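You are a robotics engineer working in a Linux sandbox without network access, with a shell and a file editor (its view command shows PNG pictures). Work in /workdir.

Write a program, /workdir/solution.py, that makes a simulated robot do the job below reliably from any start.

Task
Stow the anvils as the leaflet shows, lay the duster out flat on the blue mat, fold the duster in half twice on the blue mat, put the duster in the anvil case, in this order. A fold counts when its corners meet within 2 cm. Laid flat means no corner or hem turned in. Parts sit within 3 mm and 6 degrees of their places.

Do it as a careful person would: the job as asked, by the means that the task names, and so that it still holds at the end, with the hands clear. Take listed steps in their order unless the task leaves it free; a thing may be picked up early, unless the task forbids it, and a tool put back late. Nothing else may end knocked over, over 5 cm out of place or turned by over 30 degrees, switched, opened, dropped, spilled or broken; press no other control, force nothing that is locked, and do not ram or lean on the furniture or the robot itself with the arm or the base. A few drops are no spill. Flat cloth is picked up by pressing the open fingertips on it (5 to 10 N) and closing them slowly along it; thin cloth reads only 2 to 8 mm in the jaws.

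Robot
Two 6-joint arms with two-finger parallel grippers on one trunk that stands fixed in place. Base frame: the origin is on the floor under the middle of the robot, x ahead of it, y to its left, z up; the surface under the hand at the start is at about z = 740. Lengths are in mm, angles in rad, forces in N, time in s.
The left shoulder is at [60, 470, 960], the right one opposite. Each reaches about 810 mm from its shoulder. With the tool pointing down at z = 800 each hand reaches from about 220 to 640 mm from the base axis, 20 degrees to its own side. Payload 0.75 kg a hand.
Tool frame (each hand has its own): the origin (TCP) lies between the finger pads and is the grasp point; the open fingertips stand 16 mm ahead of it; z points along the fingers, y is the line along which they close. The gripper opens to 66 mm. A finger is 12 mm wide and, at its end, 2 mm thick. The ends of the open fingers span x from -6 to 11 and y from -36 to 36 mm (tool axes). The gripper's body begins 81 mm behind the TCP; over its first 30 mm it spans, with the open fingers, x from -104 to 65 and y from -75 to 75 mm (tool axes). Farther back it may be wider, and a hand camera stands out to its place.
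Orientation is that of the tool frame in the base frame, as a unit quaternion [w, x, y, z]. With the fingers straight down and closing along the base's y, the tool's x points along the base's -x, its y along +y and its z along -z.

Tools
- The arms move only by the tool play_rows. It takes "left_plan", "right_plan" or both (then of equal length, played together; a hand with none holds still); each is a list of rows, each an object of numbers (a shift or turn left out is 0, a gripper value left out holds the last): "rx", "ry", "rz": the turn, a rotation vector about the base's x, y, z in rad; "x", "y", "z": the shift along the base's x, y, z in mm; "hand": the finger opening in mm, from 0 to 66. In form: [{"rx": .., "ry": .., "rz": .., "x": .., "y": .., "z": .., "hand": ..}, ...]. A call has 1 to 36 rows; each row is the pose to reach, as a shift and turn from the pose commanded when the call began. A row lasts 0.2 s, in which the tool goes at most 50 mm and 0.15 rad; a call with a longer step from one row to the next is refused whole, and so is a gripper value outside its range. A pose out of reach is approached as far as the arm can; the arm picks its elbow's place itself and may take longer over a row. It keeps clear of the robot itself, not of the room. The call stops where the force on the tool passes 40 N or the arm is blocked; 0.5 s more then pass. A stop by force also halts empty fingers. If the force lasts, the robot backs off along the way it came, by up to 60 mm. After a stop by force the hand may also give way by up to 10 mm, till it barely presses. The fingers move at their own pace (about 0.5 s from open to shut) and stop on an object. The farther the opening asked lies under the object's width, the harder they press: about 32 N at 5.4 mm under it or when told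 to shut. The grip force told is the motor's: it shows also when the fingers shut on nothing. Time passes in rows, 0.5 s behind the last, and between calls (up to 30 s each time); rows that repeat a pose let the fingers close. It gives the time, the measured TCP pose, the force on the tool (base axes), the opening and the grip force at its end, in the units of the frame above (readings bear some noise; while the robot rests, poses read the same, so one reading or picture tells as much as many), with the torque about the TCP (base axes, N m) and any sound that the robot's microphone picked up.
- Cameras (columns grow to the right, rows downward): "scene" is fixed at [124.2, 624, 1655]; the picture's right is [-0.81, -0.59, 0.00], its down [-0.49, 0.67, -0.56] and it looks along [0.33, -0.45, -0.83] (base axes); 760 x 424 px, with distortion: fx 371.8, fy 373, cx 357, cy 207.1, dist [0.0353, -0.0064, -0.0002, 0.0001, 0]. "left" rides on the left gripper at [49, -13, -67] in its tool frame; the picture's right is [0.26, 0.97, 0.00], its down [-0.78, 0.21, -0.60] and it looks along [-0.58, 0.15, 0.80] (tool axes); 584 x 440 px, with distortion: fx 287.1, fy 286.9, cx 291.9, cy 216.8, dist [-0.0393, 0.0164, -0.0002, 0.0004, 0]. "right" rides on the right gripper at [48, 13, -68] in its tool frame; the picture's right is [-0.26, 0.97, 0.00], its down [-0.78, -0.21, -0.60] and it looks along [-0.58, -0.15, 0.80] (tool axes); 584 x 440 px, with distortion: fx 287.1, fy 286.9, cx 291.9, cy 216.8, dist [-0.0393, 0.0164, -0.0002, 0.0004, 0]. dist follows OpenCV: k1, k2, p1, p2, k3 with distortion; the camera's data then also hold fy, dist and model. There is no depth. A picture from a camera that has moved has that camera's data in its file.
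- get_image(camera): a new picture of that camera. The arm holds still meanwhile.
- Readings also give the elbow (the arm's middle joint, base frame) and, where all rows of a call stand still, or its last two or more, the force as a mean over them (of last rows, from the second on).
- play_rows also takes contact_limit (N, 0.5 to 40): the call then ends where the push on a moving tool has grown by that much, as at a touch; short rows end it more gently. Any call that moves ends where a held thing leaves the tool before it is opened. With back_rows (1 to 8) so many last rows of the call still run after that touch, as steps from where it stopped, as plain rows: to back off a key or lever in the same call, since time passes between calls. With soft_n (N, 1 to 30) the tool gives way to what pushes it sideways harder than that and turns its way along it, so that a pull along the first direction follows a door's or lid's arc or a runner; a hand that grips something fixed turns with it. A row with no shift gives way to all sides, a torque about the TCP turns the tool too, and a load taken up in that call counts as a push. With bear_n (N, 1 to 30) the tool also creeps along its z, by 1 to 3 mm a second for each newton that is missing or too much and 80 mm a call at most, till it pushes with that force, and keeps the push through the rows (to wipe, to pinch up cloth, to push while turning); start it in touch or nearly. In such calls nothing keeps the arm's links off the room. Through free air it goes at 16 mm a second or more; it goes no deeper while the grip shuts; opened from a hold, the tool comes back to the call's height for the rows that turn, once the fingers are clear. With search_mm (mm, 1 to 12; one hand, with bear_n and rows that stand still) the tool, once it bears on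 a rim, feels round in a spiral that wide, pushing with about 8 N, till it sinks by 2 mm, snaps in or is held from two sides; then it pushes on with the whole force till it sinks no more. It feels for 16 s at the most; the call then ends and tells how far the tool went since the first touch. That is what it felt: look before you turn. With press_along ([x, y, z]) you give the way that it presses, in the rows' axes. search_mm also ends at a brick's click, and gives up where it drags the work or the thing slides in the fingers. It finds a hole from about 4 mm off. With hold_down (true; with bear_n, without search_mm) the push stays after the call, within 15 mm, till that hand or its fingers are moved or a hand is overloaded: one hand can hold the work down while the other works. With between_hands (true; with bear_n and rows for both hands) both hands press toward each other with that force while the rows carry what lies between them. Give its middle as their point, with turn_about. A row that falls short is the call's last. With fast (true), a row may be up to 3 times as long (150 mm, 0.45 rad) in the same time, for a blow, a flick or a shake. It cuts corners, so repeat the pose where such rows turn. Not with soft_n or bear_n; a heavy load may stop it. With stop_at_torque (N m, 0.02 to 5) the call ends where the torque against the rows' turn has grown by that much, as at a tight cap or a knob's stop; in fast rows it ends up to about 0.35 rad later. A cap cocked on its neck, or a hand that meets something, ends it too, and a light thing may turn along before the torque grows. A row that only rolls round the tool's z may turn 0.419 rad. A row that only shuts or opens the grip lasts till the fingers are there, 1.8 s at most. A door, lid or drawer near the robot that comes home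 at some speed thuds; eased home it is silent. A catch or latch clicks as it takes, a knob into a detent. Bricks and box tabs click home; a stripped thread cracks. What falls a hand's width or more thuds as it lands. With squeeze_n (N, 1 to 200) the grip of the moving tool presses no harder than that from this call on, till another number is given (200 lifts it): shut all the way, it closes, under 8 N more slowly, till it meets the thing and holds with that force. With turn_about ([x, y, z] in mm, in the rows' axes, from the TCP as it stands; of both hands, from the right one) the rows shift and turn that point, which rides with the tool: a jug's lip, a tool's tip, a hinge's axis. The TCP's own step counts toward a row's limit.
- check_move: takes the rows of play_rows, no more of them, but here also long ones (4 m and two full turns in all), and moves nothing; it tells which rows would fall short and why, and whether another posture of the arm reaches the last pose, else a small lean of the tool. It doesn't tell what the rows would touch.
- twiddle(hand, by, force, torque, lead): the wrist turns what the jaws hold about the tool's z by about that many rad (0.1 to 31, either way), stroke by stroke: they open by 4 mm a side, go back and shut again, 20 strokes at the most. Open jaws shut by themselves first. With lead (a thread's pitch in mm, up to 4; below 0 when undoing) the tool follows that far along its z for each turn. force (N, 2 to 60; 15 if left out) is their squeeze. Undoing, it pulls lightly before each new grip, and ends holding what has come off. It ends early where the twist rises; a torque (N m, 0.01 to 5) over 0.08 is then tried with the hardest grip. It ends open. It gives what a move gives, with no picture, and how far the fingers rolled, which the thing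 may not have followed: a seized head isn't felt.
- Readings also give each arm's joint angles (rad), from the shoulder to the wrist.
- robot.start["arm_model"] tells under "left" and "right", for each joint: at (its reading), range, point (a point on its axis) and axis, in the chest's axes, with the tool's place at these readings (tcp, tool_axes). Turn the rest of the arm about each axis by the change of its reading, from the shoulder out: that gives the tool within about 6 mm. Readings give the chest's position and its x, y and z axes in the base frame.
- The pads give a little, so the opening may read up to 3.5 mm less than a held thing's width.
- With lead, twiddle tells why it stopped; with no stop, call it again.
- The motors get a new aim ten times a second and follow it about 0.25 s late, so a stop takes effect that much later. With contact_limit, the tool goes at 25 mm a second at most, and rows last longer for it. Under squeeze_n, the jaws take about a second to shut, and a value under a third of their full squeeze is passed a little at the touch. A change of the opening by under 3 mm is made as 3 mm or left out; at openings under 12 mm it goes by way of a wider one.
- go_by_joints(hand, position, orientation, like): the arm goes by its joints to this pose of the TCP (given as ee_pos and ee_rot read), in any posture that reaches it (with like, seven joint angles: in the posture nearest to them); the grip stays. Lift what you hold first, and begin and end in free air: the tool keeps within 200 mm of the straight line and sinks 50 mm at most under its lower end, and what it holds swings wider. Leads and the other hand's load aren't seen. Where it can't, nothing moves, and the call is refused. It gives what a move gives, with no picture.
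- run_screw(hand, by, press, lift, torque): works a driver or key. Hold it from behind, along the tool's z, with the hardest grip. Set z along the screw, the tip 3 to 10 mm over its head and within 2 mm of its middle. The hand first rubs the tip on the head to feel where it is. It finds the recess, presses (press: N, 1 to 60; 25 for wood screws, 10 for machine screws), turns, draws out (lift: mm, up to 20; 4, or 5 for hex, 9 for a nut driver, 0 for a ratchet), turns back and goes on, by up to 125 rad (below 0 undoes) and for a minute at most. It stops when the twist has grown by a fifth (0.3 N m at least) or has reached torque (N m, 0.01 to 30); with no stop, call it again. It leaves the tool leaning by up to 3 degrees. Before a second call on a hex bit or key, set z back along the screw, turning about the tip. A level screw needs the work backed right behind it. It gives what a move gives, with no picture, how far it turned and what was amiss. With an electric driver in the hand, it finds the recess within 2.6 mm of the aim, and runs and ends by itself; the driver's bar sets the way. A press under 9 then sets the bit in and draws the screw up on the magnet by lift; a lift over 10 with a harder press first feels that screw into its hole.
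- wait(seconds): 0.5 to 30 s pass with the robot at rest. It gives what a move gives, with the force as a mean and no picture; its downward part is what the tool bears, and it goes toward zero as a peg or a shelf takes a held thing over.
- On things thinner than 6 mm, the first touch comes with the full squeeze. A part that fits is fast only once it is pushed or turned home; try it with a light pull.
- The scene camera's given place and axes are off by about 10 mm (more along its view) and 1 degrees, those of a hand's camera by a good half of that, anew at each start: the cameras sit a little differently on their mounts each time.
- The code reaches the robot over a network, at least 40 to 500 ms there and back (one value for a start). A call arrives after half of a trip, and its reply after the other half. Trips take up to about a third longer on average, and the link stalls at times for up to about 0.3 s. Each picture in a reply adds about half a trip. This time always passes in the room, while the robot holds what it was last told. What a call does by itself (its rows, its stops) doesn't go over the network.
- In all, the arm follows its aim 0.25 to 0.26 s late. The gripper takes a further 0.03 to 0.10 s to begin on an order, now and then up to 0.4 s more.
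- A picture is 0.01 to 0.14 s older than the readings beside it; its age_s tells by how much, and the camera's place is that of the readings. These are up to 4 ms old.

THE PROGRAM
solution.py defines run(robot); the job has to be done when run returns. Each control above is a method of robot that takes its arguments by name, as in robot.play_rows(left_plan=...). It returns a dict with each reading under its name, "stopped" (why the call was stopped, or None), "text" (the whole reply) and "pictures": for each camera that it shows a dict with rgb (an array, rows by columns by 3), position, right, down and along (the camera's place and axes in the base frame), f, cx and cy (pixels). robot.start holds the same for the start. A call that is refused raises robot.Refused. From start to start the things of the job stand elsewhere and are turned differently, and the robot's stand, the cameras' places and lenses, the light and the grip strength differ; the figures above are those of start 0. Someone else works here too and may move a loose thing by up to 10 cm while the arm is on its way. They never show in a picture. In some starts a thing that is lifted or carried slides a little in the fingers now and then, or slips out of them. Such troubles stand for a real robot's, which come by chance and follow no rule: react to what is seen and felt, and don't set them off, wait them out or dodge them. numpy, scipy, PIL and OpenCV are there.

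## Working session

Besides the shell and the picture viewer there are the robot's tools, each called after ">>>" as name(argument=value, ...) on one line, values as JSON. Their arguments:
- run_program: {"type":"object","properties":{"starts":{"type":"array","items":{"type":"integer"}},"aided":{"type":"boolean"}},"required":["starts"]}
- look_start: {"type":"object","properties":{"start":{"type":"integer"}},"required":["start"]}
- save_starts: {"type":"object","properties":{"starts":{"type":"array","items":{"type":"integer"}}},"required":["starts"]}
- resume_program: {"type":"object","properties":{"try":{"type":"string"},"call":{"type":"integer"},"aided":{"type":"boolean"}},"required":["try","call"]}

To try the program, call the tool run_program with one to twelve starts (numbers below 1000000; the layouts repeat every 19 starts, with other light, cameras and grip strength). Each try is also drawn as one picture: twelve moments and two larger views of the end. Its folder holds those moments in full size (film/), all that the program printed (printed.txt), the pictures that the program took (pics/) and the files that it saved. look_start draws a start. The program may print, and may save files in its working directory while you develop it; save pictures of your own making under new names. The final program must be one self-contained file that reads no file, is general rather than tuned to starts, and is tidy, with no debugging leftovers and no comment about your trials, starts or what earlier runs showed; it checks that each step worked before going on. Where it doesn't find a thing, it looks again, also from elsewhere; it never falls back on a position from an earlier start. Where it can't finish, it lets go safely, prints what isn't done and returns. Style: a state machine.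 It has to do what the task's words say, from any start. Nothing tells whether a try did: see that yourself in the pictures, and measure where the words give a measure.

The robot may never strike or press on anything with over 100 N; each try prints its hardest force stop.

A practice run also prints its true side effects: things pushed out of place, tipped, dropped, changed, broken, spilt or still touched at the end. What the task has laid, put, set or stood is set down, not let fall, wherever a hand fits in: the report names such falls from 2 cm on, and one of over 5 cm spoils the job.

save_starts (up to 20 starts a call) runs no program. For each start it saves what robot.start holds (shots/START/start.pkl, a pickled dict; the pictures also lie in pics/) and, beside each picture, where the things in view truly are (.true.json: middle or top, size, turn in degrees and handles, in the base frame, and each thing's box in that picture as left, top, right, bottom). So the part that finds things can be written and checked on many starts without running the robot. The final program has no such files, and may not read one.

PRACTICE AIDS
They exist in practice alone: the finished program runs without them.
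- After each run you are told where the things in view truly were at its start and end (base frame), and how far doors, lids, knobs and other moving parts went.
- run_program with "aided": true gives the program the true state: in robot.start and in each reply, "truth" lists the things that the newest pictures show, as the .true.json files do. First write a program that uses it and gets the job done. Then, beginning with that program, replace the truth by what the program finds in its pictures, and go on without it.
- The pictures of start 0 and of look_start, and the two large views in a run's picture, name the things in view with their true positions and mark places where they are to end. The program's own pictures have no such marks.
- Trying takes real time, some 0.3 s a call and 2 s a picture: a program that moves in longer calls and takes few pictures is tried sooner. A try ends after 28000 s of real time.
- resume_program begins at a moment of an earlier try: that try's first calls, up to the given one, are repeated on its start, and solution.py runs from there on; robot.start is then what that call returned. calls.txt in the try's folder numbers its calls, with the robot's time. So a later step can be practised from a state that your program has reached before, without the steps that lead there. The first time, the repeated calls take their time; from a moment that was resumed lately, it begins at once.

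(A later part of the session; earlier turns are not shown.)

```bash
cd /workdir && cat src/70_job.py && cat dev/full.py && cat mk.sh && cat tmp/p.py && cat x.sh && cat dev/res.py
```

```text
# ---------------------------------------------------------------- the job


class Job:
    """The state machine. A state is a method that does one step and returns the next state."""

    MOST_VISITS, MOST_HITCHES = 24, 10

    def __init__(self, robot):
        self.robot, self.rig = robot, Rig(robot)
        self.anvils = self.duster = self.part = None

    def get_bearings(self):
        """Find the mat and the case, and learn the arms' errors by looking at them."""
        rig, places = self.rig, self.rig.calibration
        left, right = rig.arms.values()

        def overview(arm, y):
            point = np.array([330, y, 1100])
            rig.take_aim(arm, arm.solve(point, tool_axes(-0.4 * arm.sign, -0.2)))
            view = rig.picture(arm.side)
            places.fit_mount(arm.side, view)
            return view

        for side in SIDES:
            places.fit_mount(side, View(self.robot.start["pictures"][side]))
        from_right = overview(right, -240)
        for y in (220, 100, 340):
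            if places.begin(left.side, overview(left, y)):
                break
        else:
            raise GiveUp("the mat and the case are nowhere to be seen")
        places.update(right.side, from_right)
        for arm in (right, left):
            low = np.array([450, places.mat[1] * 0.3 + 120 * arm.sign, 920])
            rig.go({arm: arm.solve(low, tool_axes(-0.1 * arm.sign, 0.15))})
            rig.look(arm)
            rig.park(right)
        self.part = self.anvils = AnvilStates(rig, then=self.turn_to_duster)
        return self.anvils.find_anvil

    def turn_to_duster(self):
        self.part = self.duster = DusterStates(self.rig, then=None)
        return self.duster.check_flat

    def run(self):
        state, visits, hitches = self.get_bearings, Counter(), 0
        try:
            while state:
                visits[state] += 1
                if visits[state] > self.MOST_VISITS:
                    raise GiveUp(f"the step {state.__name__} doesn't succeed")
                try:
                    state = state()
                except (Hitch, self.robot.Refused) as hitch:
                    print(f"Hitch in {state.__name__}: {hitch}")
                    hitches += 1
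                    if hitches > self.MOST_HITCHES or not self.part:
                        raise GiveUp(hitch) from hitch
                    state = self.part.let_go
        except GiveUp as reason:
            print(f"Stopped: {reason}.")
        self.rig.park(*self.rig.arms.values())


def run(robot):
    Job(robot).run()
# dev harness: logs truth around each state; never feeds it to the job
def print(*a): note('  [%d] PRINT' % REC.n(), *a)
def mine(p): return to_base(JOB.rig.calibration.mat, np.array(p, float) - [*REC.things['blue mat']['top'][:2], 0])
def tcorners(): return mine(REC.things['duster']['own_corners'])
def wrap_state(cls, name):
    f = getattr(cls, name)
    def g(self, *a, **k):
        n0 = REC.n()
        if name.startswith('check_') and cls is DusterStates:
            c = JOB.rig.calibration
            REC.extra['%s@%d' % (name, n0)] = dict(state=c.state.copy(), spread=c.spread.copy(), mounts=dict(c.mounts), holes=list(c.empty_holes), white=dict(JOB.rig.white), middle=self.middle.copy(), name=name,
                arms={s: dict(aim=x.aim, goal=x.goal.copy(), way=x.way.copy(), aim_known=x.aim_known) for s, x in c.arms.items()})
        r = f(self, *a, **k); out = []
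        if name.startswith('check_') and cls is DusterStates:
            C = self.outline.corners(); out = [length(C - np.roll(C, 1, 0)).round(), length(C[:2] - C[2:]).round(), '%.1f' % (self.outline.area / 1000), self.middle[:2].round(), '%.0f' % (self.outline.yaw() / DEG)]
            if 'duster' in REC.things:
                T = tcorners(); REC.extra['truth:%s@%d' % (name, n0)] = (C, T)
                if name == 'check_flat': out = [*out[1:], 't%.0f' % (REC.things['duster']['top_z'] - 744)]
                elif name == 'check_first_fold': out = [out[2], 'D-A', (T[0] - T[3])[:2].round(), 'C-B', (T[1] - T[2])[:2].round()]
                else: out = [*out[2:], 'DCB-A', *(T[:3] - T[3])[:, :2].round(), 't%.0f' % (REC.things['duster']['top_z'] - 744), 'MAX %.0f' % cdist(T, T).max()]
        if out or name in VERBOSE: note('%d' % n0, name.replace('check_', ''), *out, '' if out else getattr(r, '__name__', ''))
        if name == 'check_flat' and r != self.fold_once and REC.log[-2][1].get('clock', 0) > globals().get('LATE', 9999): return None
        if name == STOP and r != getattr(self, 'tow_duster', 0) and r != getattr(self, 'smooth_duster', 0): return None
        return r
    g.__name__ = name; setattr(cls, name, g)
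VERBOSE = ('right_anvil', 'let_go', 'check_case', 'smooth_duster', 'lift_corner')
V = globals().get('V', {}); STOP = globals().get('STOP'); SKIP = globals().get('SKIP')
for cls in (AnvilStates, DusterStates):
    for name in list(vars(cls)):
        if name.startswith('check_') and name not in ('check_hold', 'check_seats') or name in VERBOSE: wrap_state(cls, name)
_held = AnvilStates.look_at_held
def _held2(self):
    b = self.held; _held(self); a = self.held; t = REC.things.get(a.name + ' anvil'); c = REC.things.get('anvil case')
    if t:
        w = a.carried(ORIGIN, self.arm.pose()); p = to_base(self.places.case, to_own([*c['centre'][:2], (c['yaw'] + 90) * DEG], t['centre']))
        e = w.place + w.axes[:, 2] * (t['size'][2] / 2 - 24) - p
        if a is b or abs(e).max() > 2.5 or abs(w.lean / DEG - t['tilt']) > 2.5 or t['tilt'] > 2: note('  [%d] held' % REC.n(), a.name, 'kept' if a is b else '', 'change', a.middle - b.middle, 'err', e, 'lean %.0f' % (w.lean / DEG), t['tilt'])
AnvilStates.look_at_held = _held2
def probe(self, tag):
    if self.stage.__name__ == 'check_flat' or list(self.holds) == [self.right]: return
    REC.get_image(camera='scene'); T = tcorners()
    if len(self.holds) < 2: REC.get_image(camera='left'); note('  ' + tag, '%.1f' % self.left.gap, 'max %.0f' % cdist(T, T).max()); return
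    for a in self.holds: JOB.rig.look(a)
    R = self.right.tip()
    if R[2] > 752 or R[0] > 450: note('  flip', *['%.1f' % a.gap for a in self.holds], 'DA-R', *(T[[0, 3]] - R).round(), *(['CB-R', *(T[1:3] - R)[:, :2].round()] if R[0] > 450 else []))

_hold = DusterStates.check_hold
def _hold2(self):
    _hold(self)
    if globals().get('PROBE'): probe(self, 'pinched' if min(a.tip()[2] for a in self.holds) < 770 else 'hangs')
DusterStates.check_hold = _hold2
_stroke = DusterStates.stroke
def _stroke2(self, arm, a, b, **k):
    note('  stroke', arm.side[0], to_own(self.place(), a)[:2].round(), '%.0f@%.0f' % (length(b - a), heading(b - a) / DEG)); _stroke(self, arm, a, b, **k)
DusterStates.stroke = _stroke2
Job.MOST_VISITS, Job.MOST_HITCHES = 14, 2
def main(robot):
    global JOB
    R = globals().get('RESUMES')
    if R:
        now = np.r_[robot.start['left_joint angles'], robot.start['right_joint angles'], robot.start['clock'] / 1000]
        key = min(R, key=lambda k: length(R[k]['joints'] - now)); R = R[key]; note(key, V)
        JOB = Job(type('X', (), {'start': R['start']})); JOB.robot = JOB.rig.robot = robot; rig = JOB.rig; c = rig.calibration
        c.state[:] = R['state']; c.spread = R['spread']; c.mounts = R['mounts']; c.empty_holes = R['holes']; rig.white = R['white']; rig.wait(0.5)
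        for s, d in R['arms'].items():
            for k, v in d.items(): setattr(rig.arms[s], k, v)
        robot.keep(R['start']); robot.things.update(R['things']); robot.extra['start'] = R['start']
        def again():
            JOB.turn_to_duster(); d = JOB.duster; d.middle = R['middle']; d.stage = getattr(d, R['name']); return d.stage
        JOB.get_bearings = again
    else:
        JOB = Job(robot)
        K = {0: [484, -240], 1: [490, -375], 2: [557, -354], 3: [546, -207], 4: [493, -366], 5: [427, -396], 6: [524, -404], 7: [468, -336], 8: [537, -457], 9: [445, -344], 10: [520, -275], 11: [440, -310], 12: [481, -409], 13: [540, -427], 14: [553, -424], 15: [437, -294], 16: [484, -308], 17: [494, -379], 18: [464, -344]}
        lay = min(K, key=lambda k: length(np.array(REC.things['duster']['centre'][:2]) - K[k])) if 'duster' in REC.things else -1
        own = {}
        for ks, v in globals().get('VS', {}).items():
            if lay in ks: own.update(v)
        if globals().get('VR'): own.update(VR[int(robot.start['pictures']['scene']['rgb'].sum()) % len(VR)])
        V.update(own); note('layout', lay, *['%s=%s' % kv for kv in own.items()])
        if SKIP: AnvilStates.find_anvil = lambda self: self.then
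    JOB.run()
_grip = Rig.grip
def _grip2(self, arms, gaps, **k):
    film = V.get('film') and gaps[-1] == 0 and list(arms) == [self.arms['left']]
    if film: REC.get_image(camera='left'); self.look(self.arms['right'])
    _grip(self, arms, gaps, **k)
    if gaps[-1] == 0 and JOB.duster and min(a.gap for a in arms) < 0.8: note('  EMPTY', REC.n(), *[a.side for a in arms if a.gap < 0.8])
Rig.grip = _grip2

_slide = DusterStates.slide
def _slide2(self, a, b): note('  slide', b[:2].round()); _slide(self, a, b)
DusterStates.slide = _slide2
#!/bin/bash
cd /workdir; cat src/*.py dev/rec.py "$@" > solution.py
SKIP=1; PROBE=1; LATE=185; V=dict(); VR=[dict(w=30),dict(w=27)]
#!/bin/bash
# x.sh "V dict args" [STOP]
cd /workdir; echo "PROBE=1; V=dict($1); STOP='check_$2'" > tmp/p.py; ./mk.sh tmp/resume.py tmp/p.py dev/full.py
import sys,base64,zlib; sys.path.insert(0,'/workdir/dev')
from util import *
# res.py state run...   : resume data for the last visit of a state in each run, keyed by clock
out={}
for run in sys.argv[2:]:
  for d in sorted(glob.glob(f'/workdir/runs/{run}' if 'start' in run else f'/workdir/runs/{run}*')):
    d=d.split('/')[-1]; L=load(d); X=extra(d)
    for name in sys.argv[1].split(','):
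        keys=[k for k in X if isinstance(k,str) and k.startswith('check_'+name)]
        for k in (keys if '@' in name or name=='flat' else keys[-1:]):
            r=dict(X[k]); st=dict(X.get('start') or L[0][1]); st.pop('pictures',None); r['start']=st
            n=int(k.split('@')[1]); m=n
            while 'clock' not in L[m][1]: m-=1
            T={}
            for t,rr,kk in L[:n+1]:
                for o in rr.get('truth') or []: T[o['name']]=o
            r['things']=T; r['joints']=np.r_[L[m][1]['left_joint angles'],L[m][1]['right_joint angles'],L[m][1]['clock']/1000]
            out[d,n]=r; print(d,k,end='; ')
open('/workdir/tmp/resume.py','w').write('\nimport base64, zlib\nRESUMES = pickle.loads(zlib.decompress(base64.b64decode(%r)))\n'%base64.b64encode(zlib.compress(pickle.dumps(out))))
```

```bash
cd /workdir && cat src/10_head.py src/25_outline.py src/40_rig.py src/55_tow.py
```

```text
"""Stow four anvils in their case, lay the duster flat, fold it twice and put it in the case.

The job is a state machine (class Job). Under it lie:
  View         one picture of a hand camera, with its colours sorted into classes
  Outline      the duster's outline from above, pieced together from views
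  Anvil        an anvil's shape at a pose, which can be fitted to the edges in a view
  Arm          kinematics of one arm, with its errors, sag and friction
  Calibration  a Kalman filter for the arms' errors and the places of mat and case
  Rig          moving and looking
Lengths are in mm, angles in rad, forces in N; places are in the base frame.
"""

from collections import Counter
from contextlib import suppress
from functools import cached_property
from itertools import product

import cv2
import numpy as np
from scipy import ndimage
from scipy.spatial.distance import cdist
from scipy.spatial.transform import Rotation

SIDES = ("left", "right")
DEG = np.pi / 180
UP = np.array([0.0, 0.0, 1.0])
ORIGIN = (np.zeros(3), np.eye(3))

# The gripper, in its tool frame.
OPEN = 66.0
TIP = np.array([4.0, 0.0, 16.0])
GRIPPER_BOXES = (
    ((-35, -54, -135), (35, 54, -78)),
    ((-104, -22, -135), (-35, 22, -96)),
    ((33, -28, -92), (65, 28, -60)),
    ((-30, -30, -215), (30, 30, -135)),
)
PLATFORM = ((-300, -700, 0), (200, 700, 830))

# The bench and the things on it. The case's own x runs from its front wall to its holes.
BENCH = 740.0
MAT_HALF = 200.0
MAT_TOP = BENCH + 2.0
CASE_BACK, CASE_HALF = 138.0, 104.0
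CASE_WALL = 8.0
BLOCK_FRONT = 58.0
BLOCK_TOP = BENCH + 40.0
WALL_TOP = BENCH + 36.0
FELT_TOP = BENCH + 8.0
HOLE_X, HOLE_RADIUS = 100.0, 9.8
HOLE_Y = {"flat": 75.0, "vee": 22.0, "ball": -28.0, "spot": -76.0}
CASE_BOXES = (
    ((-CASE_BACK, -CASE_HALF, 0), (CASE_WALL - CASE_BACK, CASE_HALF, WALL_TOP)),
    ((-CASE_BACK, -CASE_HALF, 0), (CASE_BACK, CASE_WALL - CASE_HALF, WALL_TOP)),
    ((-CASE_BACK, CASE_HALF - CASE_WALL, 0), (CASE_BACK, CASE_HALF, WALL_TOP)),
    ((BLOCK_FRONT, -CASE_HALF, 0), (CASE_BACK, CASE_HALF, BLOCK_TOP)),
)
SHANK, SHANK_RADIUS, VEE_HALF = 24.0, 9.0, 11.7
CLOTH = 283.0
# The bench's front edge and right end, from the middle of the mat.
BENCH_FRONT, BENCH_RIGHT = -230.0, -452.0

# Colour classes of a picture, as bits.
PALE, BLUE, WOOD, FELT, YELLOW, DARK, LIT = 1, 2, 4, 8, 16, 32, 64


class GiveUp(Exception):
    """The job can't be finished."""


class Hitch(Exception):
    """A step went wrong, and can be tried again after letting go and looking."""


class Slip(Hitch):
    """A held thing has left the fingers."""


# ---------------------------------------------------------------- geometry


def turn(vector):
    """The rotation matrix of a rotation vector."""
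    return cv2.Rodrigues(np.asarray(vector, float))[0]


def turn_of(matrix):
    """The rotation vector of a rotation matrix."""
    return Rotation.from_matrix(matrix).as_rotvec()


def unit(vector):
    return vector / (np.linalg.norm(vector, axis=-1, keepdims=True) + 1e-12)


def length(vector):
    return np.linalg.norm(vector, axis=-1)


def heading(vector):
    return float(np.arctan2(vector[1], vector[0]))


def toward(angle):
    return np.array([np.cos(angle), np.sin(angle), 0.0])


def wrap(angle, period=2 * np.pi):
    return (angle + period / 2) % period - period / 2


def at_height(point, z):
    return np.array([point[0], point[1], z], float)


def level(vector):
    """A vector's level direction."""
    return unit(at_height(vector, 0))


def moved(holds, shift):
    """Poses, by arm, all shifted alike."""
    return {arm: (point + shift, axes) for arm, (point, axes) in holds.items()}


def tool_axes(yaw, tilt=0.0):
    """Fingers down, swung out by tilt toward the heading yaw, and closing across it."""
    return turn(UP * yaw) @ turn([0, -tilt, 0]) @ np.diag([-1.0, 1.0, -1.0])


def between(start, end, share):
    """The pose at a share of the way from one pose to another."""
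    axes = turn(turn_of(end[1] @ start[1].T) * share) @ start[1]
    return start[0] + (end[0] - start[0]) * share, axes


def rows_between(start, end, shift, angle):
    """How many rows of at most this shift and angle lead from one pose to another."""
    return max(length(end[0] - start[0]) / shift, length(turn_of(end[1] @ start[1].T)) / angle)


def box_points(low, high, step=18.0):
    spans = [np.linspace(*ends, 2 + int((ends[1] - ends[0]) / step)) for ends in zip(low, high)]
    return np.reshape(np.meshgrid(*spans), (3, -1)).T


def box_distance(points, low, high):
    return length(points - np.clip(points, low, high))


def to_base(place, points):
    """Points of a thing's own frame in the base frame; place is its x, y and yaw."""
    return np.asarray(points, float) @ turn(UP * place[2]).T + at_height(place, 0)


def to_own(place, points):
    return (np.asarray(points, float) - at_height(place, 0)) @ turn(UP * place[2])


class Outline:
    """The duster's outline on a level surface, pieced together from views on a 1 mm grid."""

    def __init__(self, mat, z):
        spans = np.arange(BENCH_FRONT - 6, 290), np.arange(BENCH_RIGHT, 480), [z]
        self.grid = to_base(mat, np.dstack(np.meshgrid(*spans)))
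        self.cloth = np.zeros(self.grid.shape[:2], bool)
        self.range = np.full(self.cloth.shape, np.inf)
        self.points, self.hidden, self.area = np.zeros((0, 3)), np.zeros(0, bool), 0.0

    def add(self, view):
        """Take from a view the cells that no view has shown from about as near."""
        pixels = view.project(self.grid)
        distance = length(self.grid - view.place)
        fresh = view.shows(pixels) & (distance < 0.7 * self.range)
        yellow = sample(ndimage.binary_opening(view.has(YELLOW)).astype(np.float32), pixels)
        self.cloth[fresh], self.range[fresh] = yellow[fresh] > 0.5, distance[fresh]
        mask = cv2.morphologyEx(self.cloth.astype(np.uint8), cv2.MORPH_CLOSE, np.ones((3, 3)))
        loops = cv2.findContours(mask, cv2.RETR_EXTERNAL, cv2.CHAIN_APPROX_NONE)[0]
        if loops:
            loop = max(loops, key=cv2.contourArea)
            cells = loop[:, 0, 1], loop[:, 0, 0]
            self.points, self.area = self.grid[cells], cv2.contourArea(loop)
            self.ranges = ndimage.minimum_filter(self.range, 5)[cells]
            self.hidden = ndimage.maximum_filter(np.isinf(self.range), 5)[cells]
        return self

    def middle(self):
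        return (self.points.min(axis=0) + self.points.max(axis=0)) / 2

    def yaw(self):
        return wrap(cv2.minAreaRect(np.float32(self.points[:, :2]))[2] * DEG, np.pi / 2)

    def depth(self, point):
        """How far a point lies inside the outline."""
        return cv2.pointPolygonTest(np.float32(self.points[::3, :2]), point[:2].tolist(), True)

    def corner(self, way):
        """The corner that lies farthest along a way, with what the picture's blur takes off it."""
        out = self.points @ way
        tip = out > out.max() - 1.5
        if self.hidden[tip].any():
            raise Hitch("a corner of the duster is hidden")
        return self.points[tip].mean(axis=0) + way * (1.0 + self.ranges[tip].mean() / 250)

    def corners(self):
        """The far left, near left, near right and far right corner."""
        angles = self.yaw() + np.arange(45, 360, 90) * DEG
        return np.array([self.corner(toward(angle)) for angle in angles])

    def edge(self, point, way):
        """Where the line through a point leaves the outline along a way."""
        offsets = self.points[~self.hidden] - point
        on_line = abs(offsets @ np.cross(way, UP)) < 8
        if not on_line.any():
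            raise Hitch("an edge of the duster is hidden")
        return point + way * (offsets[on_line] @ way).max()


class Rig:
    """Moves the hands to true poses and takes calibrated pictures."""

    def __init__(self, robot):
        self.robot = robot
        self.calibration = Calibration(robot.start)
        self.arms = self.calibration.arms
        self.white = {}
        self.matched = 0

    def picture(self, camera):
        view = View(self.robot.get_image(camera=camera)["pictures"][camera], self.white.get(camera))
        self.white[camera] = view.white
        return view

    def look(self, arm):
        view = self.picture(arm.side)
        self.matched = self.calibration.update(arm.side, view)
        return view

    def take(self, reply):
        for arm in self.arms.values():
            arm.read(reply)
        return reply

    def wait(self, seconds):
        self.take(self.robot.wait(seconds=seconds))

    def play(self, paths, gaps=None, **options):
        """Play equally long lists of joint readings, by arm."""
        steps, last = [], {arm: arm.aim for arm in paths}
        for index, readings in enumerate(zip(*paths.values())):
            aims = {arm: arm.command(joints) for arm, joints in zip(paths, readings)}
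            parts = 1 + int(max(rows_between(last[arm], aims[arm], 48, 0.145) for arm in paths))
            for share in np.arange(1, parts + 1) / parts:
                poses = {arm: between(last[arm], aims[arm], share) for arm in paths}
                steps.append((poses, gaps[index] if np.ndim(gaps) else gaps))
            last = aims
        for first in range(0, len(steps), 36):
            plans = {arm.side + "_plan": [] for arm in paths}
            for poses, gap in steps[first : first + 36]:
                for arm, (place, axes) in poses.items():
                    change = np.r_[place - arm.aim[0], turn_of(axes @ arm.aim[1].T)]
                    row = dict(zip(("x", "y", "z", "rx", "ry", "rz"), change.tolist()))
                    if gap is not None:
                        row["hand"] = float(gap)
                    plans[arm.side + "_plan"].append(row)
            reply = self.take(self.robot.play_rows(**plans, **options))
            if reply["stopped"] or "out of reach" in reply["text"]:
                for arm in paths:
                    arm.lose_aim()
                reason = reply["stopped"] or "a move fell short"
                raise Slip(reason) if "left the tool" in reason else Hitch(reason)
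            for arm in paths:
                arm.aim = poses[arm]

    @staticmethod
    def shares(rows):
        """How much of a move is done after each row: steady, then easing to a stop."""
        steps = np.r_[np.ones(max(0, int(np.ceil(rows - 1.0)))), 0.65, 0.3, 0.1]
        return np.cumsum(steps) / steps.sum()

    def swing(self, goals, gap=None):
        """Go to joint readings, by arm, with all joints turning evenly."""
        rows = 0.0
        for arm, joints in goals.items():
            poses = [arm.pose(stage) for stage in np.linspace(arm.goal, joints, 9)]
            rows = max(rows, *(8 * rows_between(*pair, 38, 0.12) for pair in zip(poses, poses[1:])))
        shares = np.r_[0.3 / max(rows, 1.0) * 0.6, self.shares(rows)]
        paths = {arm: arm.goal + np.outer(shares, goals[arm] - arm.goal) for arm in goals}
        self.play(paths, gap)

    def room(self, readings, gap=50.0, as_read=False):
        """How near the arms are to each other at readings, by arm."""
        (first, radii), (second, others) = (arm.body(readings[arm], gap, as_read) for arm in readings)
        return (cdist(first, second) - radii[:, None] - others).min()

    def clearance(self, plan):
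        """How near the arms come to each other on a list of swings, at each of their stages."""
        now, gaps = {arm: arm.goal for arm in self.arms.values()}, []
        for goals in plan:
            for stage in zip(*(np.linspace(now[arm], goals.get(arm, now[arm]), 12) for arm in now)):
                gaps.append(self.room(dict(zip(now, stage))))
            now.update(goals)
        return gaps

    def apart(self, holds):
        """Two holds, with the hands leaned to their sides till the robot takes them to be clear."""
        for lean in np.arange(0, 21, 4) * DEG:
            leaned = {
                arm: (point, turn([-lean * arm.sign, 0, 0]) @ axes) for arm, (point, axes) in holds.items()
            }
            if self.room(self.readings(leaned), 4.0, as_read=True) > 28:
                break
        return leaned

    def rest(self, arm):
        """The readings at which an arm is out of the other's way."""
        point = np.array([320.0, 300 * arm.sign, 1030.0])
        return arm.solve(*arm.tip_pose(point, tool_axes(-0.6 * arm.sign)))

    def go(self, goals, gap=None):
        """Swing to readings, by arm, in an order that keeps the arms clear of each other."""
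        plans = [[goals]]
        for aside in (False, True):
            for first, second in (self.arms.values(), reversed(self.arms.values())):
                turns = [{arm: goals[arm]} for arm in (first, second) if arm in goals]
                plans.append([{second: self.rest(second)}] * aside + turns)
        for plan in plans:
            gaps = self.clearance(plan)
            if gaps[-1] > 8 and min(gaps) > min(30, gaps[0] - 4, gaps[-1] - 4):
                break
        else:
            raise Hitch("the arms are in each other's way")
        for step in plan:
            self.swing(step, gap)
        for arm, joints in goals.items():
            if not arm.aim_known:
                self.take_aim(arm, joints)

    def line(self, goals, gap=None, step=20.0, **options):
        """Go straight to true poses, by arm, by at most step a row."""
        starts = {arm: arm.pose(arm.goal) for arm in goals}
        shares = self.shares(max(rows_between(starts[arm], goals[arm], step, 0.08) for arm in goals))
        poses = {arm: [between(starts[arm], goals[arm], share) for share in shares] for arm in goals}
        self.follow(poses, gap, **options)

    def follow(self, poses, gaps=None, **options):
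        """Play equally long lists of true poses, by arm."""
        paths = {}
        for arm in poses:
            path = [arm.goal]
            for pose in poses[arm]:
                path.append(arm.solve(*pose, seed=path[-1]))
                if path[-1] is None:
                    raise Hitch(f"a pose is out of the {arm.side} arm's reach")
            paths[arm] = path[1:]
        self.play(paths, gaps, **options)

    def grip(self, arms, gaps, **options):
        """Move only the fingers, one opening a row."""
        self.play({arm: [arm.goal] * len(gaps) for arm in arms}, gaps, **options)

    def take_aim(self, arm, joints):
        """Go to readings in free air by an absolute command, so that the command is known."""
        place, axes = arm.command(joints)
        reply = self.robot.go_by_joints(
            hand=arm.side,
            position=place.tolist(),
            orientation=np.roll(Rotation.from_matrix(axes).as_quat(), 1).tolist(),
            like=np.insert(joints, 2, 0.0).tolist(),
        )
        arm.aim, arm.aim_known = (place, axes), True
        if self.take(reply)["stopped"]:
            arm.lose_aim()

    @staticmethod
    def readings(holds):
        """The joint readings for holds, by arm: points for the fingertips with the tools' axes."""
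        goals = {arm: arm.solve(*arm.tip_pose(*hold)) for arm, hold in holds.items()}
        if any(joints is None for joints in goals.values()):
            raise Hitch("a hold is out of reach")
        return goals

    def reach(self, holds, gap=None):
        self.go(self.readings(holds), gap)

    def park(self, *arms):
        goals = {arm: self.rest(arm) for arm in arms}
        if any(abs(arm.goal - joints).max() > 0.01 for arm, joints in goals.items()):
            self.go(goals, OPEN)

    def carry(self, *stages, step=20.0, gap=None):
        """Lead the fingertips through a list of holds, from the first, at which they are."""
        legs = [
            1e-6 + max(rows_between(start[arm], end[arm], step, 0.09) for arm in start)
            for start, end in zip(stages, stages[1:])
        ]
        ends, poses = np.cumsum(legs), {arm: [] for arm in stages[0]}
        for done in self.shares(ends[-1]) * ends[-1]:
            leg = min(np.searchsorted(ends, done), len(legs) - 1)
            share = 1 - (ends[leg] - done) / legs[leg]
            for arm, path in poses.items():
                path.append(arm.tip_pose(*between(stages[leg][arm], stages[leg + 1][arm], share)))
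        self.follow(poses, gap)

    def lift(self, holds, step=10.0):
        """Stop pressing, and go straight to holds."""
        for arm in holds:
            arm.press = 0.0
        self.line({arm: arm.tip_pose(*hold) for arm, hold in holds.items()}, step=step)

    def rise(self, arms, height, step=20.0):
        """Move the hands straight up; a stretched arm leans its tool to do so."""
        holds = {}
        for arm in arms:
            arm.press = 0.0
            place, axes = arm.pose(arm.goal)
            holds[arm] = (place + axes @ TIP, axes)
        self.carry(holds, moved(holds, UP * height), step=step)

    def touch(self, holds, force):
        """Lower the fingertips to holds on a surface, till they press on it with this force."""

        def pose(arm, height):
            return arm.tip_pose(*moved(holds, UP * height)[arm])

        for arm in holds:
            arm.press = 2.0
        self.line({arm: pose(arm, 2.0) for arm in holds}, step=10)
        for height in (1.0, 0.0, -1.0, -2.0, -3.0):
            lacks = {arm: force + Arm.FRICTION - arm.force[2] for arm in holds}
            weak = [arm for arm in holds if lacks[arm] > 1]
            if not weak:
                break
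            for arm in weak:
                arm.press += min(lacks[arm], force + 2)
            self.follow({arm: [pose(arm, height)] for arm in weak})


# ---------------------------------------------------------------- the duster


def square_depth(points, half):
    """How far complex points lie inside a square about the origin."""
    return half - np.maximum(abs(points.real), abs(points.imag))


class Towing:
    """Plans strokes of a pressed fingertip that tow the open duster to a place on the mat.

    Points are complex numbers in the mat's frame; a pose is the cloth's middle and its turn.
    """

    # A towed cloth swings round like a trailer; this is its radius of gyration under friction.
    GYRATION = 108.0
    STEP, MOST_STEPS, MOST_STROKES, BEAM = 10.0, 24, 5, 80
    NORMALS = np.repeat(1j ** np.arange(4), 5)
    HEMS = NORMALS * (1 + 1j * np.tile(np.linspace(-1, 1, 5), 4)) * CLOTH / 2
    CORNERS = HEMS[::5]

    def __init__(self, places, goal):
        self.mat = places.mat
        self.arms = list(places.arms.values())
        self.shoulders = self.number([arm.shoulder for arm in self.arms])
        self.goal = self.number(goal) + self.CORNERS * np.exp(-1j * self.mat[2])
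        moves = np.array([
            (1j**side * (1 + 1j * share) * (CLOTH / 2 - inset), np.exp(1j * angle * DEG))
            for side, share, inset, angle in product(
                range(4), (-1, -0.6, -0.3, 0, 0.3, 0.6), (9, 20), range(0, 360, 6)
            )
            if inset > 10 or share == -1
        ])  # fmt: skip
        ahead = ((self.CORNERS - moves[:, :1]) / moves[:, 1:]).real.max(axis=1)
        self.spots, self.ways = moves[ahead < 55].T[..., None]
        # Towed by a hem instead of a corner, the cloth is sheared; it rucks along one diagonal.
        off_corner = abs(self.spots - self.CORNERS).min(axis=1, keepdims=True) / 45
        self.shear = np.minimum(off_corner, abs(self.spots.real + self.spots.imag) / 113) ** 4

    def number(self, points):
        return to_own(self.mat, points) @ [1, 1j, 0]

    def point(self, number):
        return to_base(self.mat, (number.real, number.imag, MAT_TOP))

    def miss(self, middle, spin):
        """How far the farthest corner is from its goal."""
        return abs(middle + spin * self.CORNERS - self.goal).max(axis=-1, keepdims=True)

    def risk(self, before, after, tip, way):
        """How likely a step from one pose to another is to ruck the cloth."""
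        old, new = (middle + spin * self.HEMS for middle, spin in (before, after))
        normals = after[1] * self.NORMALS
        # What lies ahead of the fingertip is pushed, and may roll under.
        pushed = np.maximum(((new - tip) / way).real.max(axis=1) - 26, 0) / 20
        # A leading hem climbs the mat's edge only at a slant, and catches on the mat's corners.
        climbs = (square_depth(old, MAT_HALF) < 0) & (square_depth(new, MAT_HALF) >= 0)
        leads = ((new - old) / normals).real > 0
        slant = abs(np.where(abs(new.real) > abs(new.imag), normals.imag, normals.real))
        caught = climbs * leads * np.maximum(0.45 - slant, 0) / 0.05
        posts = self.CORNERS * 2 * MAT_HALF / CLOTH
        covered = [square_depth((posts - middle) / spin, CLOTH / 2) for middle, spin in (before, after)]
        swept = np.maximum(np.diff(np.clip(covered, -18, 4), axis=0)[0], 0) + (abs(covered[1]) < 12)
        astray = np.maximum(np.maximum(new.imag, -new.real - 20) - MAT_HALF, 0).max(axis=1) / 3
        askew = np.maximum(abs(np.angle(after[1][:, 0])) - 0.6, 0) / 0.03
        return (askew**2 + pushed**2 + (caught**2).sum(axis=1) + 0.5 * swept.sum(axis=1) + astray**2)[:, None]

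    def strokes(self, middle, spin, cost, move):
        """Tow from poses by moves; yields after each step who goes on, their poses and costs."""
        spot, way = self.spots[move], spin * self.ways[move]
        tip = middle + spin * spot
        able = (abs(tip - self.shoulders) < 700) & (square_depth(tip, MAT_HALF) > 5.5)
        cost = cost + 3 + 2 * (square_depth(spot, CLOTH / 2) < 10)
        index = np.arange(len(move))
        for _ in range(self.MOST_STEPS):
            # A hand that leans out to reach far can only be drawn back.
            reach = np.maximum(abs(tip - self.shoulders), 590)
            tip = tip + self.STEP * way
            able = able & (abs(tip - self.shoulders) < reach) & (cost < 300)
            index, able, middle, spin, cost, spot, way, tip = (
                each[able.any(axis=1)] for each in (index, able, middle, spin, cost, spot, way, tip)
            )
            lever = (np.conj(spin * spot) * way).imag
            before = middle, spin
            spin = spin * np.exp(1j * self.STEP * lever / (abs(spot) ** 2 + self.GYRATION**2))
            middle = tip - spin * spot
            cost = cost + 0.1 + self.shear[move[index]] + self.risk(before, (middle, spin), tip, way)
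            arm = np.where(able, abs(tip - self.shoulders), np.inf).argmin(axis=1)
            yield index, middle, spin, cost, np.c_[arm, tip]

    def first_stroke(self, place, outline):
        """The arm, start and end of the first of the strokes that lead to the goal most safely."""
        middle = np.full((1, 1), self.number(place))
        spin = np.full((1, 1), np.exp(1j * (place[2] - self.mat[2])))
        starts = (middle + spin * self.spots)[:, 0]
        move = np.flatnonzero([outline.depth(self.point(start)) > 5 for start in starts])
        pose, cost, first, options = 0 * move, np.zeros((1, 1)), None, []
        for _ in range(self.MOST_STROKES):
            steps = self.strokes(middle[pose], spin[pose], cost[pose], move)
            index, middle, spin, cost, ends = map(np.concatenate, zip(*steps))
            if not len(index):
                break
            first = np.c_[ends, starts[move[index]]] if first is None else first[pose[index]]
            miss = np.maximum(self.miss(middle, spin) - 5, 0)
            options.append(((cost + miss).min(), first[(cost + miss).argmin()]))
            order = np.argsort((cost + 0.12 * miss)[:, 0])
            cells = np.round(np.c_[middle / 25, np.angle(spin) / 0.1])[order]
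            best = order[np.sort(np.unique(cells.view(float), axis=0, return_index=True)[1])[: self.BEAM]]
            pose, move = np.reshape(np.meshgrid(best, np.arange(len(self.spots))), (2, -1))
        if not options:
            return None
        arm, end, start = min(options, key=lambda option: option[0])[1]
        return self.arms[int(arm.real)], self.point(start), self.point(end)
```

```bash
cd /workdir && cat src/50_anvilwork.py; cat dev/rec.py; cat dev/ed.py; cat tr.sh
```

```text
# ---------------------------------------------------------------- stowing the anvils


class AnvilStates:
    """The states that stow the anvils, with the left hand. Each returns the next state."""

    # Where the hand looks for anvils, in the case's frame; the first three cover their usual places.
    LOOKOUTS = (
        (-235, -40), (-235, 110), (-145, 190), (-200, -170), (-110, 0), (-240, 250),
        (-60, 200), (-90, -170), (-250, 30), (-160, 290),
    )  # fmt: skip
    # How far above the underside of each head the fingertips take hold; the vee is held by its cheeks.
    GRIP_HEIGHT = {"flat": 4.5, "vee": 13.5, "ball": 4.0, "spot": 4.0}
    CARRY_HEIGHT = BLOCK_TOP + 62
    STEEPEST_TILT = 56 * DEG

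    def __init__(self, rig, then):
        self.rig, self.then = rig, then
        self.arm, self.places = rig.arms["left"], rig.calibration
        self.loose = self.places.empty_holes
        self.sightings = {}
        self.held = None
        self.lookouts = []
        self.plan_search()

    # Looking.

    def plan_search(self, around=None):
        """List places to look from, with whether to look for a fallen anvil too."""
        points = [to_base(self.places.case, (x, y, 940.0)) for x, y in self.LOOKOUTS]
        first = [(point, False) for point in points[:3]]
        if around is not None:
            above = np.array([np.clip(around[0] - 45, 275, 520), around[1] + 10, 915.0])
            points.sort(key=lambda point: length(point - above))
            first = [(above, True)]
        self.lookouts = first + [(point, True) for point in points]

    def busy_spots(self, view):
        """Points on bench, mat and felt near which a view shows short edges."""
        spans = np.arange(-264, 90, 1.5), np.arange(-260, 330, 1.5), [0.0]
        grid = to_base(self.places.case, np.dstack(np.meshgrid(*spans)))
        grid[..., 2] = self.places.surface(grid)
        heads, height = grid + UP * 28, view.place[2] - BENCH - 30
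        pixels = view.project(heads)
        shown = view.shows(pixels) & (length(heads - view.place) < 1.45 * height + 40)
        edged = shown & (length(sample(view.grain(1.5 * view.focal[0] / height), pixels)) > 0.35)
        busy = shown & (ndimage.uniform_filter(1.0 * edged, 33) > 0.03) & (grid[..., 2] < BLOCK_TOP)
        return list(grid[4::16, ::16][busy[4::16, ::16]])

    def sight(self, fallen, also_at=()):
        """Note the loose anvils that the hand's camera shows now."""
        view = self.rig.look(self.arm)
        spots = self.busy_spots(view) + list(also_at)
        for name, anvil in seek(view, self.loose, spots, self.loose[:1] * fallen).items():
            if anvil.score > (0.26 if anvil.lean < 0.1 else 0.2):
                self.sightings[name] = anvil

    def look_at_held(self):
        """The held anvil as it sits in the fingers now, which may have let it slide."""
        view = self.rig.look(self.arm)
        anvil = expected = self.held.carried(ORIGIN, view.tool)
        ray, axle = unit(anvil.middle - view.place), view.tool[1][:, 1]
        for depths, pitches, reach, step in (
            (np.arange(-6, 11, 2), np.arange(-16, 17, 4), 9, 0.9),
            (np.arange(-2, 2.1, 1), np.arange(-3, 3.1, 1.5), 2, 0.3),
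        ):
            tries = (anvil.changed(ray * by, axle * pitch * DEG) for by in depths for pitch in pitches)
            anvil = max(
                (each.matched(view, reach, step, held=True) for each in tries),
                key=lambda each: each.score - 0.25 * length(each.axes[:, 2] - expected.axes[:, 2]),
            )
        if anvil.score > 0.14:
            self.held = anvil.carried(view.tool, ORIGIN)

    # Planning.

    def seat(self, name):
        """An anvil as the leaflet shows it in the case."""
        hole = to_base(self.places.case, (HOLE_X, HOLE_Y[name], BLOCK_TOP))
        return Anvil(name, hole, turn(UP * self.places.case[2]))

    def posture_at_hole(self, name):
        """The tool's yaw and the least tilt with which it reaches an anvil's hole."""
        above = self.seat(name).place + UP * 40
        yaw = self.places.case[2] if name == "vee" else self.arm.bearing(above)
        tilts = np.arange(8, 40) * DEG
        spares = [self.arm.spare(above, tool_axes(yaw, tilt)) for tilt in tilts]
        return yaw, np.interp(14, spares, tilts)

    def distance_to_things(self, points):
        """How far points are from the case and from the anvils other than the one in turn."""
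        own = to_own(self.places.case, points)
        distances = [box_distance(own, *box) for box in CASE_BOXES]
        others = [self.sightings[name] for name in self.loose[1:] if name in self.sightings]
        for anvil in others + [self.seat(name) for name in HOLE_Y if name not in self.loose]:
            own = (points - anvil.place) @ anvil.axes
            beyond = own[:, 2] - np.clip(own[:, 2], -SHANK, anvil.shape.points[:, 2].max())
            distances.append(np.hypot(np.maximum(length(own[:, :2]) - anvil.shape.radius, 0), beyond))
        return np.min(distances, axis=0)

    def room(self, pose, gap):
        """How much room the hand has at a pose; below 0 if it can't be there."""
        joints = self.arm.solve(*pose)
        if not Arm.at_ease(joints) or self.arm.solve(pose[0] + UP * 100, pose[1], joints) is None:
            return -1.0
        points, radii = self.arm.body(joints, gap)
        to_platform = (box_distance(points, *PLATFORM) - radii).min()
        return min(to_platform / 2 - 4, (self.distance_to_things(points) - radii).min() - 3)

    def grasp_pose(self, anvil, axes):
        """The tool's pose with the middle of its pads on the anvil's head."""
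        if anvil.lean > 0.1:
            ground = self.places.surface(anvil.middle)
            tip = anvil.middle + 6 * axes[:, 2]
            tip[2] = max(tip[2], ground + 7)
        else:
            tip = anvil.place + at_height(6 * axes[:, 2], self.GRIP_HEIGHT[anvil.name])
        return tip - axes @ TIP, axes

    def plan_grasp(self, anvil):
        """The tool's axes and opening that leave most room and suit what comes next."""
        wanted, tilt = self.posture_at_hole(anvil.name)
        yaws, tilts = np.arange(-110, 70, 10) * DEG, [tilt]
        if anvil.lean > 0.1:
            tilt = max(self.STEEPEST_TILT - anvil.lean - 4 * DEG, -38 * DEG)
            tilts = [tilt, 0.0, 20 * DEG]
            if anvil.lean < 3:
                wanted = heading(anvil.axes[:, 2])
                yaws = [wanted, wanted + np.pi]
        elif anvil.name == "vee":
            yaws = heading(anvil.axes[:, 0]) + np.array([0, np.pi])
        options = []
        for yaw, lean, margin in product(yaws, tilts, (22, 12)):
            axes, gap = tool_axes(yaw, lean), 2 * anvil.shape.radius + margin
            room = self.room(self.grasp_pose(anvil, axes), gap)
            if room > 0:
                unwanted = 5 * abs(wrap(yaw - wanted)) + 50 * abs(lean - tilt)
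                options.append((min(room, 18) + 0.55 * margin - unwanted, axes, gap))
        if not options:
            raise GiveUp(f"the hand has no room to take the {anvil.name} anvil")
        return max(options, key=lambda option: option[0])[1:]

    def plan_set_down(self, lean):
        """The tool's pose that sets the held anvil down with this lean, where there is room."""
        own = self.held.axes[:, 2]
        tilt = wrap(np.arctan2(-own[0], -own[2]) - lean)
        options = []
        for x, y, swing in product(range(-180, -29, 50), range(-200, 251, 50), (-0.6, 0.0, 0.6)):
            point = to_base(self.places.case, (x, y, 0.0))
            point[2] = self.places.surface(point)
            yaw = self.arm.bearing(point) + swing + np.pi / 2 * (lean < 0)
            axes = tool_axes(yaw, tilt)
            anvil = self.held.carried(ORIGIN, (np.zeros(3), axes))
            place = Anvil.resting(anvil.name, point, anvil.lean).place - anvil.place
            space = self.distance_to_things(point[None] + UP * 20)[0] - 45
            spare = 60 if lean == 0 else 470 - self.arm.distance(point)
            room = min(self.room((place, axes), OPEN), space, spare, 25)
            options.append((room - 0.02 * abs(self.arm.distance(point) - 430), (place, axes)))
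        room, pose = max(options, key=lambda option: option[0])
        if room < 0:
            raise GiveUp("there is no room to set the anvil down")
        return pose

    # Moving.

    def lift(self):
        """Raise the held anvil till it is clear of the other things."""
        place, axes = self.arm.pose(self.arm.goal)
        height = self.CARRY_HEIGHT - self.held.carried(ORIGIN, (place, axes)).place[2]
        self.rig.line({self.arm: (place + UP * height, axes)}, step=14)
        if self.arm.gap < 12:
            raise Hitch("the anvil has left the fingers")

    def release(self, margin):
        self.rig.grip([self.arm], [min(self.arm.gap + margin, OPEN)] * 2)
        self.held = None
        self.rig.rise([self.arm], 64, step=14)

    def set_down(self):
        """Set the held anvil down on a free place, as nearly upright as this grip allows."""
        arm, rig = self.arm, self.rig
        self.lift()
        self.look_at_held()
        own = self.held.axes[:, 2]
        needed = np.arctan2(-own[0], -own[2])
        lean = 0.0 if -0.7 < needed < self.STEEPEST_TILT else np.sign(needed) * np.pi / 2
        place, axes = self.plan_set_down(lean)
        rig.go({arm: arm.solve(place + UP * 100, axes)})
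        rig.line({arm: (place + UP * 10, axes)}, step=14)
        rig.line({arm: (place - UP, axes)}, step=3)
        where = self.held.carried(ORIGIN, arm.pose()).middle
        self.release(20)
        self.plan_search(where)

    def let_go(self):
        """Free the hand after a hitch; returns the state to go on with."""
        if self.held is not None and self.arm.gap > 12:
            self.set_down()
        else:
            self.held = None
            self.plan_search(self.arm.tip())
            self.rig.rise([self.arm], max(875 - self.arm.tip()[2], 5))
        return self.find_anvil

    # The states.

    def find_anvil(self):
        if not self.loose:
            return self.check_case
        first_round = len(self.loose) == len(HOLE_Y)
        while self.loose[0] not in self.sightings or (
            first_round and self.lookouts and not self.lookouts[0][1]
        ):
            if not self.lookouts:
                raise GiveUp(f"the {self.loose[0]} anvil is nowhere to be seen")
            point, fallen = self.lookouts.pop(0)
            self.rig.reach({self.arm: (point, tool_axes(-0.26, -0.2))}, OPEN)
            self.sight(fallen)
        return self.pick_anvil

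    def pick_anvil(self):
        arm, rig, name = self.arm, self.rig, self.loose[0]
        known = self.sightings.pop(name)
        axes, gap = self.plan_grasp(known)
        place, _ = self.grasp_pose(known, axes)
        rig.go({arm: arm.solve(place + UP * 100, axes)}, OPEN)
        rig.line({arm: (place + UP * 40, axes)})
        self.sight(known.lean > 0.1, [at_height(known.place, self.places.surface(known.place))])
        anvil = self.sightings.get(name)
        if anvil is None or not anvil.agrees_with(known):
            rig.rise([arm], 60)
            return self.find_anvil
        del self.sightings[name]
        rig.line({arm: self.grasp_pose(anvil, axes)}, gap, step=10)
        view = rig.look(arm)
        anvil = anvil.matched(view, 8, 0.5)
        if anvil.score < 0.15:
            raise Hitch(f"the {name} anvil is not between the fingers")
        rig.grip([arm], [0, 0])
        self.held = anvil.carried(view.tool, ORIGIN).centred()
        width = 2 * (VEE_HALF if name == "vee" and anvil.lean < 0.1 else anvil.shape.radius)
        if not -4 < arm.gap - width < 1.5:
            self.release(gap - arm.gap)
            raise Hitch(f"the {name} anvil sits badly in the fingers")
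        return self.insert_anvil if anvil.lean < 0.1 else self.right_anvil

    def right_anvil(self):
        self.set_down()
        return self.find_anvil

    def insert_anvil(self):
        arm, rig, name = self.arm, self.rig, self.loose[0]
        posture = tool_axes(*self.posture_at_hole(name))

        def over_hole(height):
            axes = turn(np.cross(posture @ self.held.axes[:, 2], UP)) @ posture
            return {arm: (self.seat(name).place + UP * height - axes @ self.held.place, axes)}

        def height():
            return self.held.carried(ORIGIN, arm.pose()).place[2] - BLOCK_TOP

        self.lift()
        rig.line(over_hole(self.CARRY_HEIGHT - BLOCK_TOP), step=25)
        rig.line(over_hole(SHANK + 13), step=10)
        self.look_at_held()
        rig.line(over_hole(SHANK + 5), step=4)
        rig.line(over_hole(SHANK - 9), step=3)
        if height() > SHANK - 4.5:
            with suppress(Hitch):  # the search always ends with a stop
                rig.play({arm: [arm.goal] * 3}, bear_n=5, search_mm=5, press_along=[0, 0, -1])
            arm.lose_aim()
            if height() > SHANK - 4.5:
                raise Hitch(f"the {name} anvil doesn't enter its hole")
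        rig.line(over_hole(0.0), step=4)
        self.release(10)
        self.loose.remove(name)
        return self.check_anvil if self.loose else self.check_case

    def check_anvil(self):
        return self.check_seats(list(HOLE_Y)[: list(HOLE_Y).index(self.loose[0])][-1:])

    def check_case(self):
        return self.check_seats(HOLE_Y)

    def check_seats(self, names):
        """Look whether these anvils sit home; one that doesn't is loose again."""
        view = self.rig.look(self.arm)
        self.plan_search()
        for name in names:
            for back in (None, 45, 25):
                if back is not None:
                    point = self.seat(name).place + (-back, 10, 75)
                    self.rig.reach({self.arm: (point, tool_axes(-0.26))}, OPEN)
                    view = self.rig.look(self.arm)
                seat = self.seat(name)
                anvil = seat.refined(view)
                twist = abs(wrap(heading(anvil.axes[:, 0]) - self.places.case[2], np.pi))
                if anvil.score > 0.22 and length(anvil.place - seat.place) < 2.5 and twist < 5 * DEG:
                    break
            else:
                self.loose.insert(0, name)
                self.plan_search(seat.place)
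                if anvil.score > 0.22:
                    self.sightings[name] = anvil
                break
        return self.find_anvil if self.loose else self.then




import builtins, pickle, time, traceback
np.set_printoptions(suppress=True, linewidth=200, precision=1)
TRACE = open('trace.txt', 'w')
def note(*a): builtins.print(*a, file=TRACE, flush=True)
class Recorder:
    def __init__(s, robot):
        s._r = robot; s.start = robot.start; s.Refused = robot.Refused; s.last = robot.start
        s.log = [('start', s.pack(robot.start), {})]; s.extra = {}; s.things = {}; s.keep(robot.start)
    def keep(s, r):
        for t in r.get('truth') or []: s.things[t['name']] = t
    def pack(s, r):
        r = dict(r)
        r['pictures'] = {c: {**p, 'rgb': cv2.imencode('.png', p['rgb'])[1]} for c, p in r.get('pictures', {}).items()}
        return r
    def __getattr__(s, name):
        def call(**kw):
            r = getattr(s._r, name)(**kw); s.last = r; s.keep(r)
            s.log.append((name, s.pack(r), kw))
            odd = [l for l in r['text'].split('\n') if not l.startswith(('left_', 'right_', 'chest', 'clock', 'taken', 'stops so far')) and 'joints allow' not in l]
            if odd and not r['stopped']: note('  [%d]' % (len(s.log) - 1), name, r['stopped'] or odd)
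            return r
        return call
    def n(s): return len(s.log) - 1
    def save(s):
        pickle.dump(s.log, open('log.pkl', 'wb')); pickle.dump(s.extra, open('extra.pkl', 'wb'))
REC = None
_update = Calibration.update
def _update2(self, side, view, *a, **k):
    m = _update(self, side, view, *a, **k)
    REC.extra[REC.n()] = dict(side=side, place=view.place, axes=view.axes, tool=view.tool, white=view.white, gap=self.arms[side].gap, matched=m,
                              state=self.state.copy(), spread=self.spread.copy(), mounts=dict(self.mounts), joints=self.arms[side].joints.copy(), holes=list(self.empty_holes),
                              arms={s: dict(aim=a.aim, goal=a.goal.copy(), way=a.way.copy(), aim_known=a.aim_known) for s, a in self.arms.items()})
    return m
Calibration.update = _update2
def run(robot):
    global REC
    REC = Recorder(robot); t = time.time()
    try: main(REC)
    except Exception: note(traceback.format_exc()); builtins.print(traceback.format_exc()[-40:])
    finally: REC.save()
def _box(x, y, z): return np.array(np.meshgrid(*[np.linspace(*v, 1 + int(np.ceil((v[1] - v[0]) / 14))) for v in (x, y, z)])).reshape(3, -1).T
def body(arm, q, gap):
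    p, ax, pv, al = arm.true_chain(q); cy = -13 if arm.side == 'left' else 13
    own = [_box((-35, 35), (-52, 52), (-135, -78)), _box((-104, -35), (-22, 22), (-135, -96)), _box((33, 65), (cy - 16, cy + 16), (-92, -60)), _box((-30, 30), (-30, 30), (-215, -135))]
    own += [np.linspace((4, s * gap / 2, 16), (x, s * (gap / 2 + 42), -78), 8) for s in (-1, 1) for x in (-36, 15)]
    P = np.vstack(own) @ ax.T + p; F = np.vstack([np.linspace(pv[2], pv[4], 14), np.linspace(pv[1], pv[2], 8)[3:]])
    return np.vstack([P, F]), np.r_[np.zeros(len(P)), np.full(len(F), 36)]
def boxdist(P, lo, hi): return length(np.maximum(0, np.maximum(np.array(lo) - P, P - np.array(hi))))
def clearance(cal, Q, gaps):
    from scipy.spatial.distance import cdist
    B = {s: body(a, Q[s], gaps[s]) for s, a in cal.arms.items()}
    out = {'arms': (cdist(B['left'][0], B['right'][0]) - B['left'][1][:, None] - B['right'][1]).min()}
    for s, (P, r) in B.items():
        out[s + ' platform'] = (boxdist(P, (-300, -700, 0), (200, 700, 830)) - r).min(); O = to_own(cal.case, P)
        out[s + ' case'] = min((boxdist(O, lo, hi) - r).min() for lo, hi in (((-138, -104, 0), (-130, 104, 776)), ((-138, -104, 0), (138, -96, 776)), ((-138, 96, 0), (138, 104, 776)), ((58, -104, 0), (138, 104, 780))))
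        out[s + ' leaflet'] = (705 + 0.3 * (P[:, 2] - 740) - P[:, 0] - r).min()
    return out
_play = Rig.play
def _play2(self, paths, gaps=None, **k):
    worst = {}; n = len(next(iter(paths.values())))
    for i in range(n):
        Q = {s: paths[a][i] if a in paths else a.joints for s, a in self.arms.items()}
        G = {s: max(a.gap, np.max(gaps)) if a in paths and gaps is not None else a.gap for s, a in self.arms.items()}
        for key, v in clearance(self.calibration, Q, G).items(): worst[key] = min(v, worst.get(key, 999))
    bad = {key: round(v) for key, v in worst.items() if v < (0.5 if 'case' in key and JOB.duster is None else 10 if 'platform' not in key else 0)}
    if bad and bad != getattr(self, 'bad', 0): note('  [%d] CLOSE' % (REC.n() + 1), bad)
    self.bad = bad
    return _play(self, paths, gaps, **k)
Rig.play = _play2
def sub(f,*pairs):
    import glob; f=(glob.glob('/workdir/src/'+f+'*') or [f])[0]
    s=open(f).read()
    for a,b in zip(pairs[::2],pairs[1::2]):
        assert a in s,(f,a); s=s.replace(a,b)
    open(f,'w').write(s)
def put(f,name,text):
    """replace a method or function by name"""
    import glob,re; f=(glob.glob('/workdir/src/'+f+'*') or [f])[0]; s=open(f).read()
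    m=re.search(r'^( *)def '+name+r'\(.*?\n(?=\n+ {0,%d}\S|\n*\Z)'%(len(re.search(r'^( *)def '+name+r'\(',s,re.M).group(1))),s,re.M|re.S)
    open(f,'w').write(s[:m.start()]+text.strip('\n')+'\n'*bool(text)+s[m.end()+(not text):])
#!/bin/bash
for d in $([[ $1 == */ ]] && echo runs/$1 || echo runs/$1*); do echo "== $d"; tail -n +${2:-1} $d/trace.txt | awk '/^Traceback/{t=1} t&&/^  /{if(/^  File/)l=$0; next} /^Traceback/{next} /^  stroke/{printf "%s -> ", substr($0,10); next} {if(t&&l){print l; l=""} print}' | sed 's/, /,/g; s/\. \+/ /g; s/\.\]/]/g; s/\[ \+/[/g; s/  \+/ /g' | cut -c1-${3:-150}; done
```

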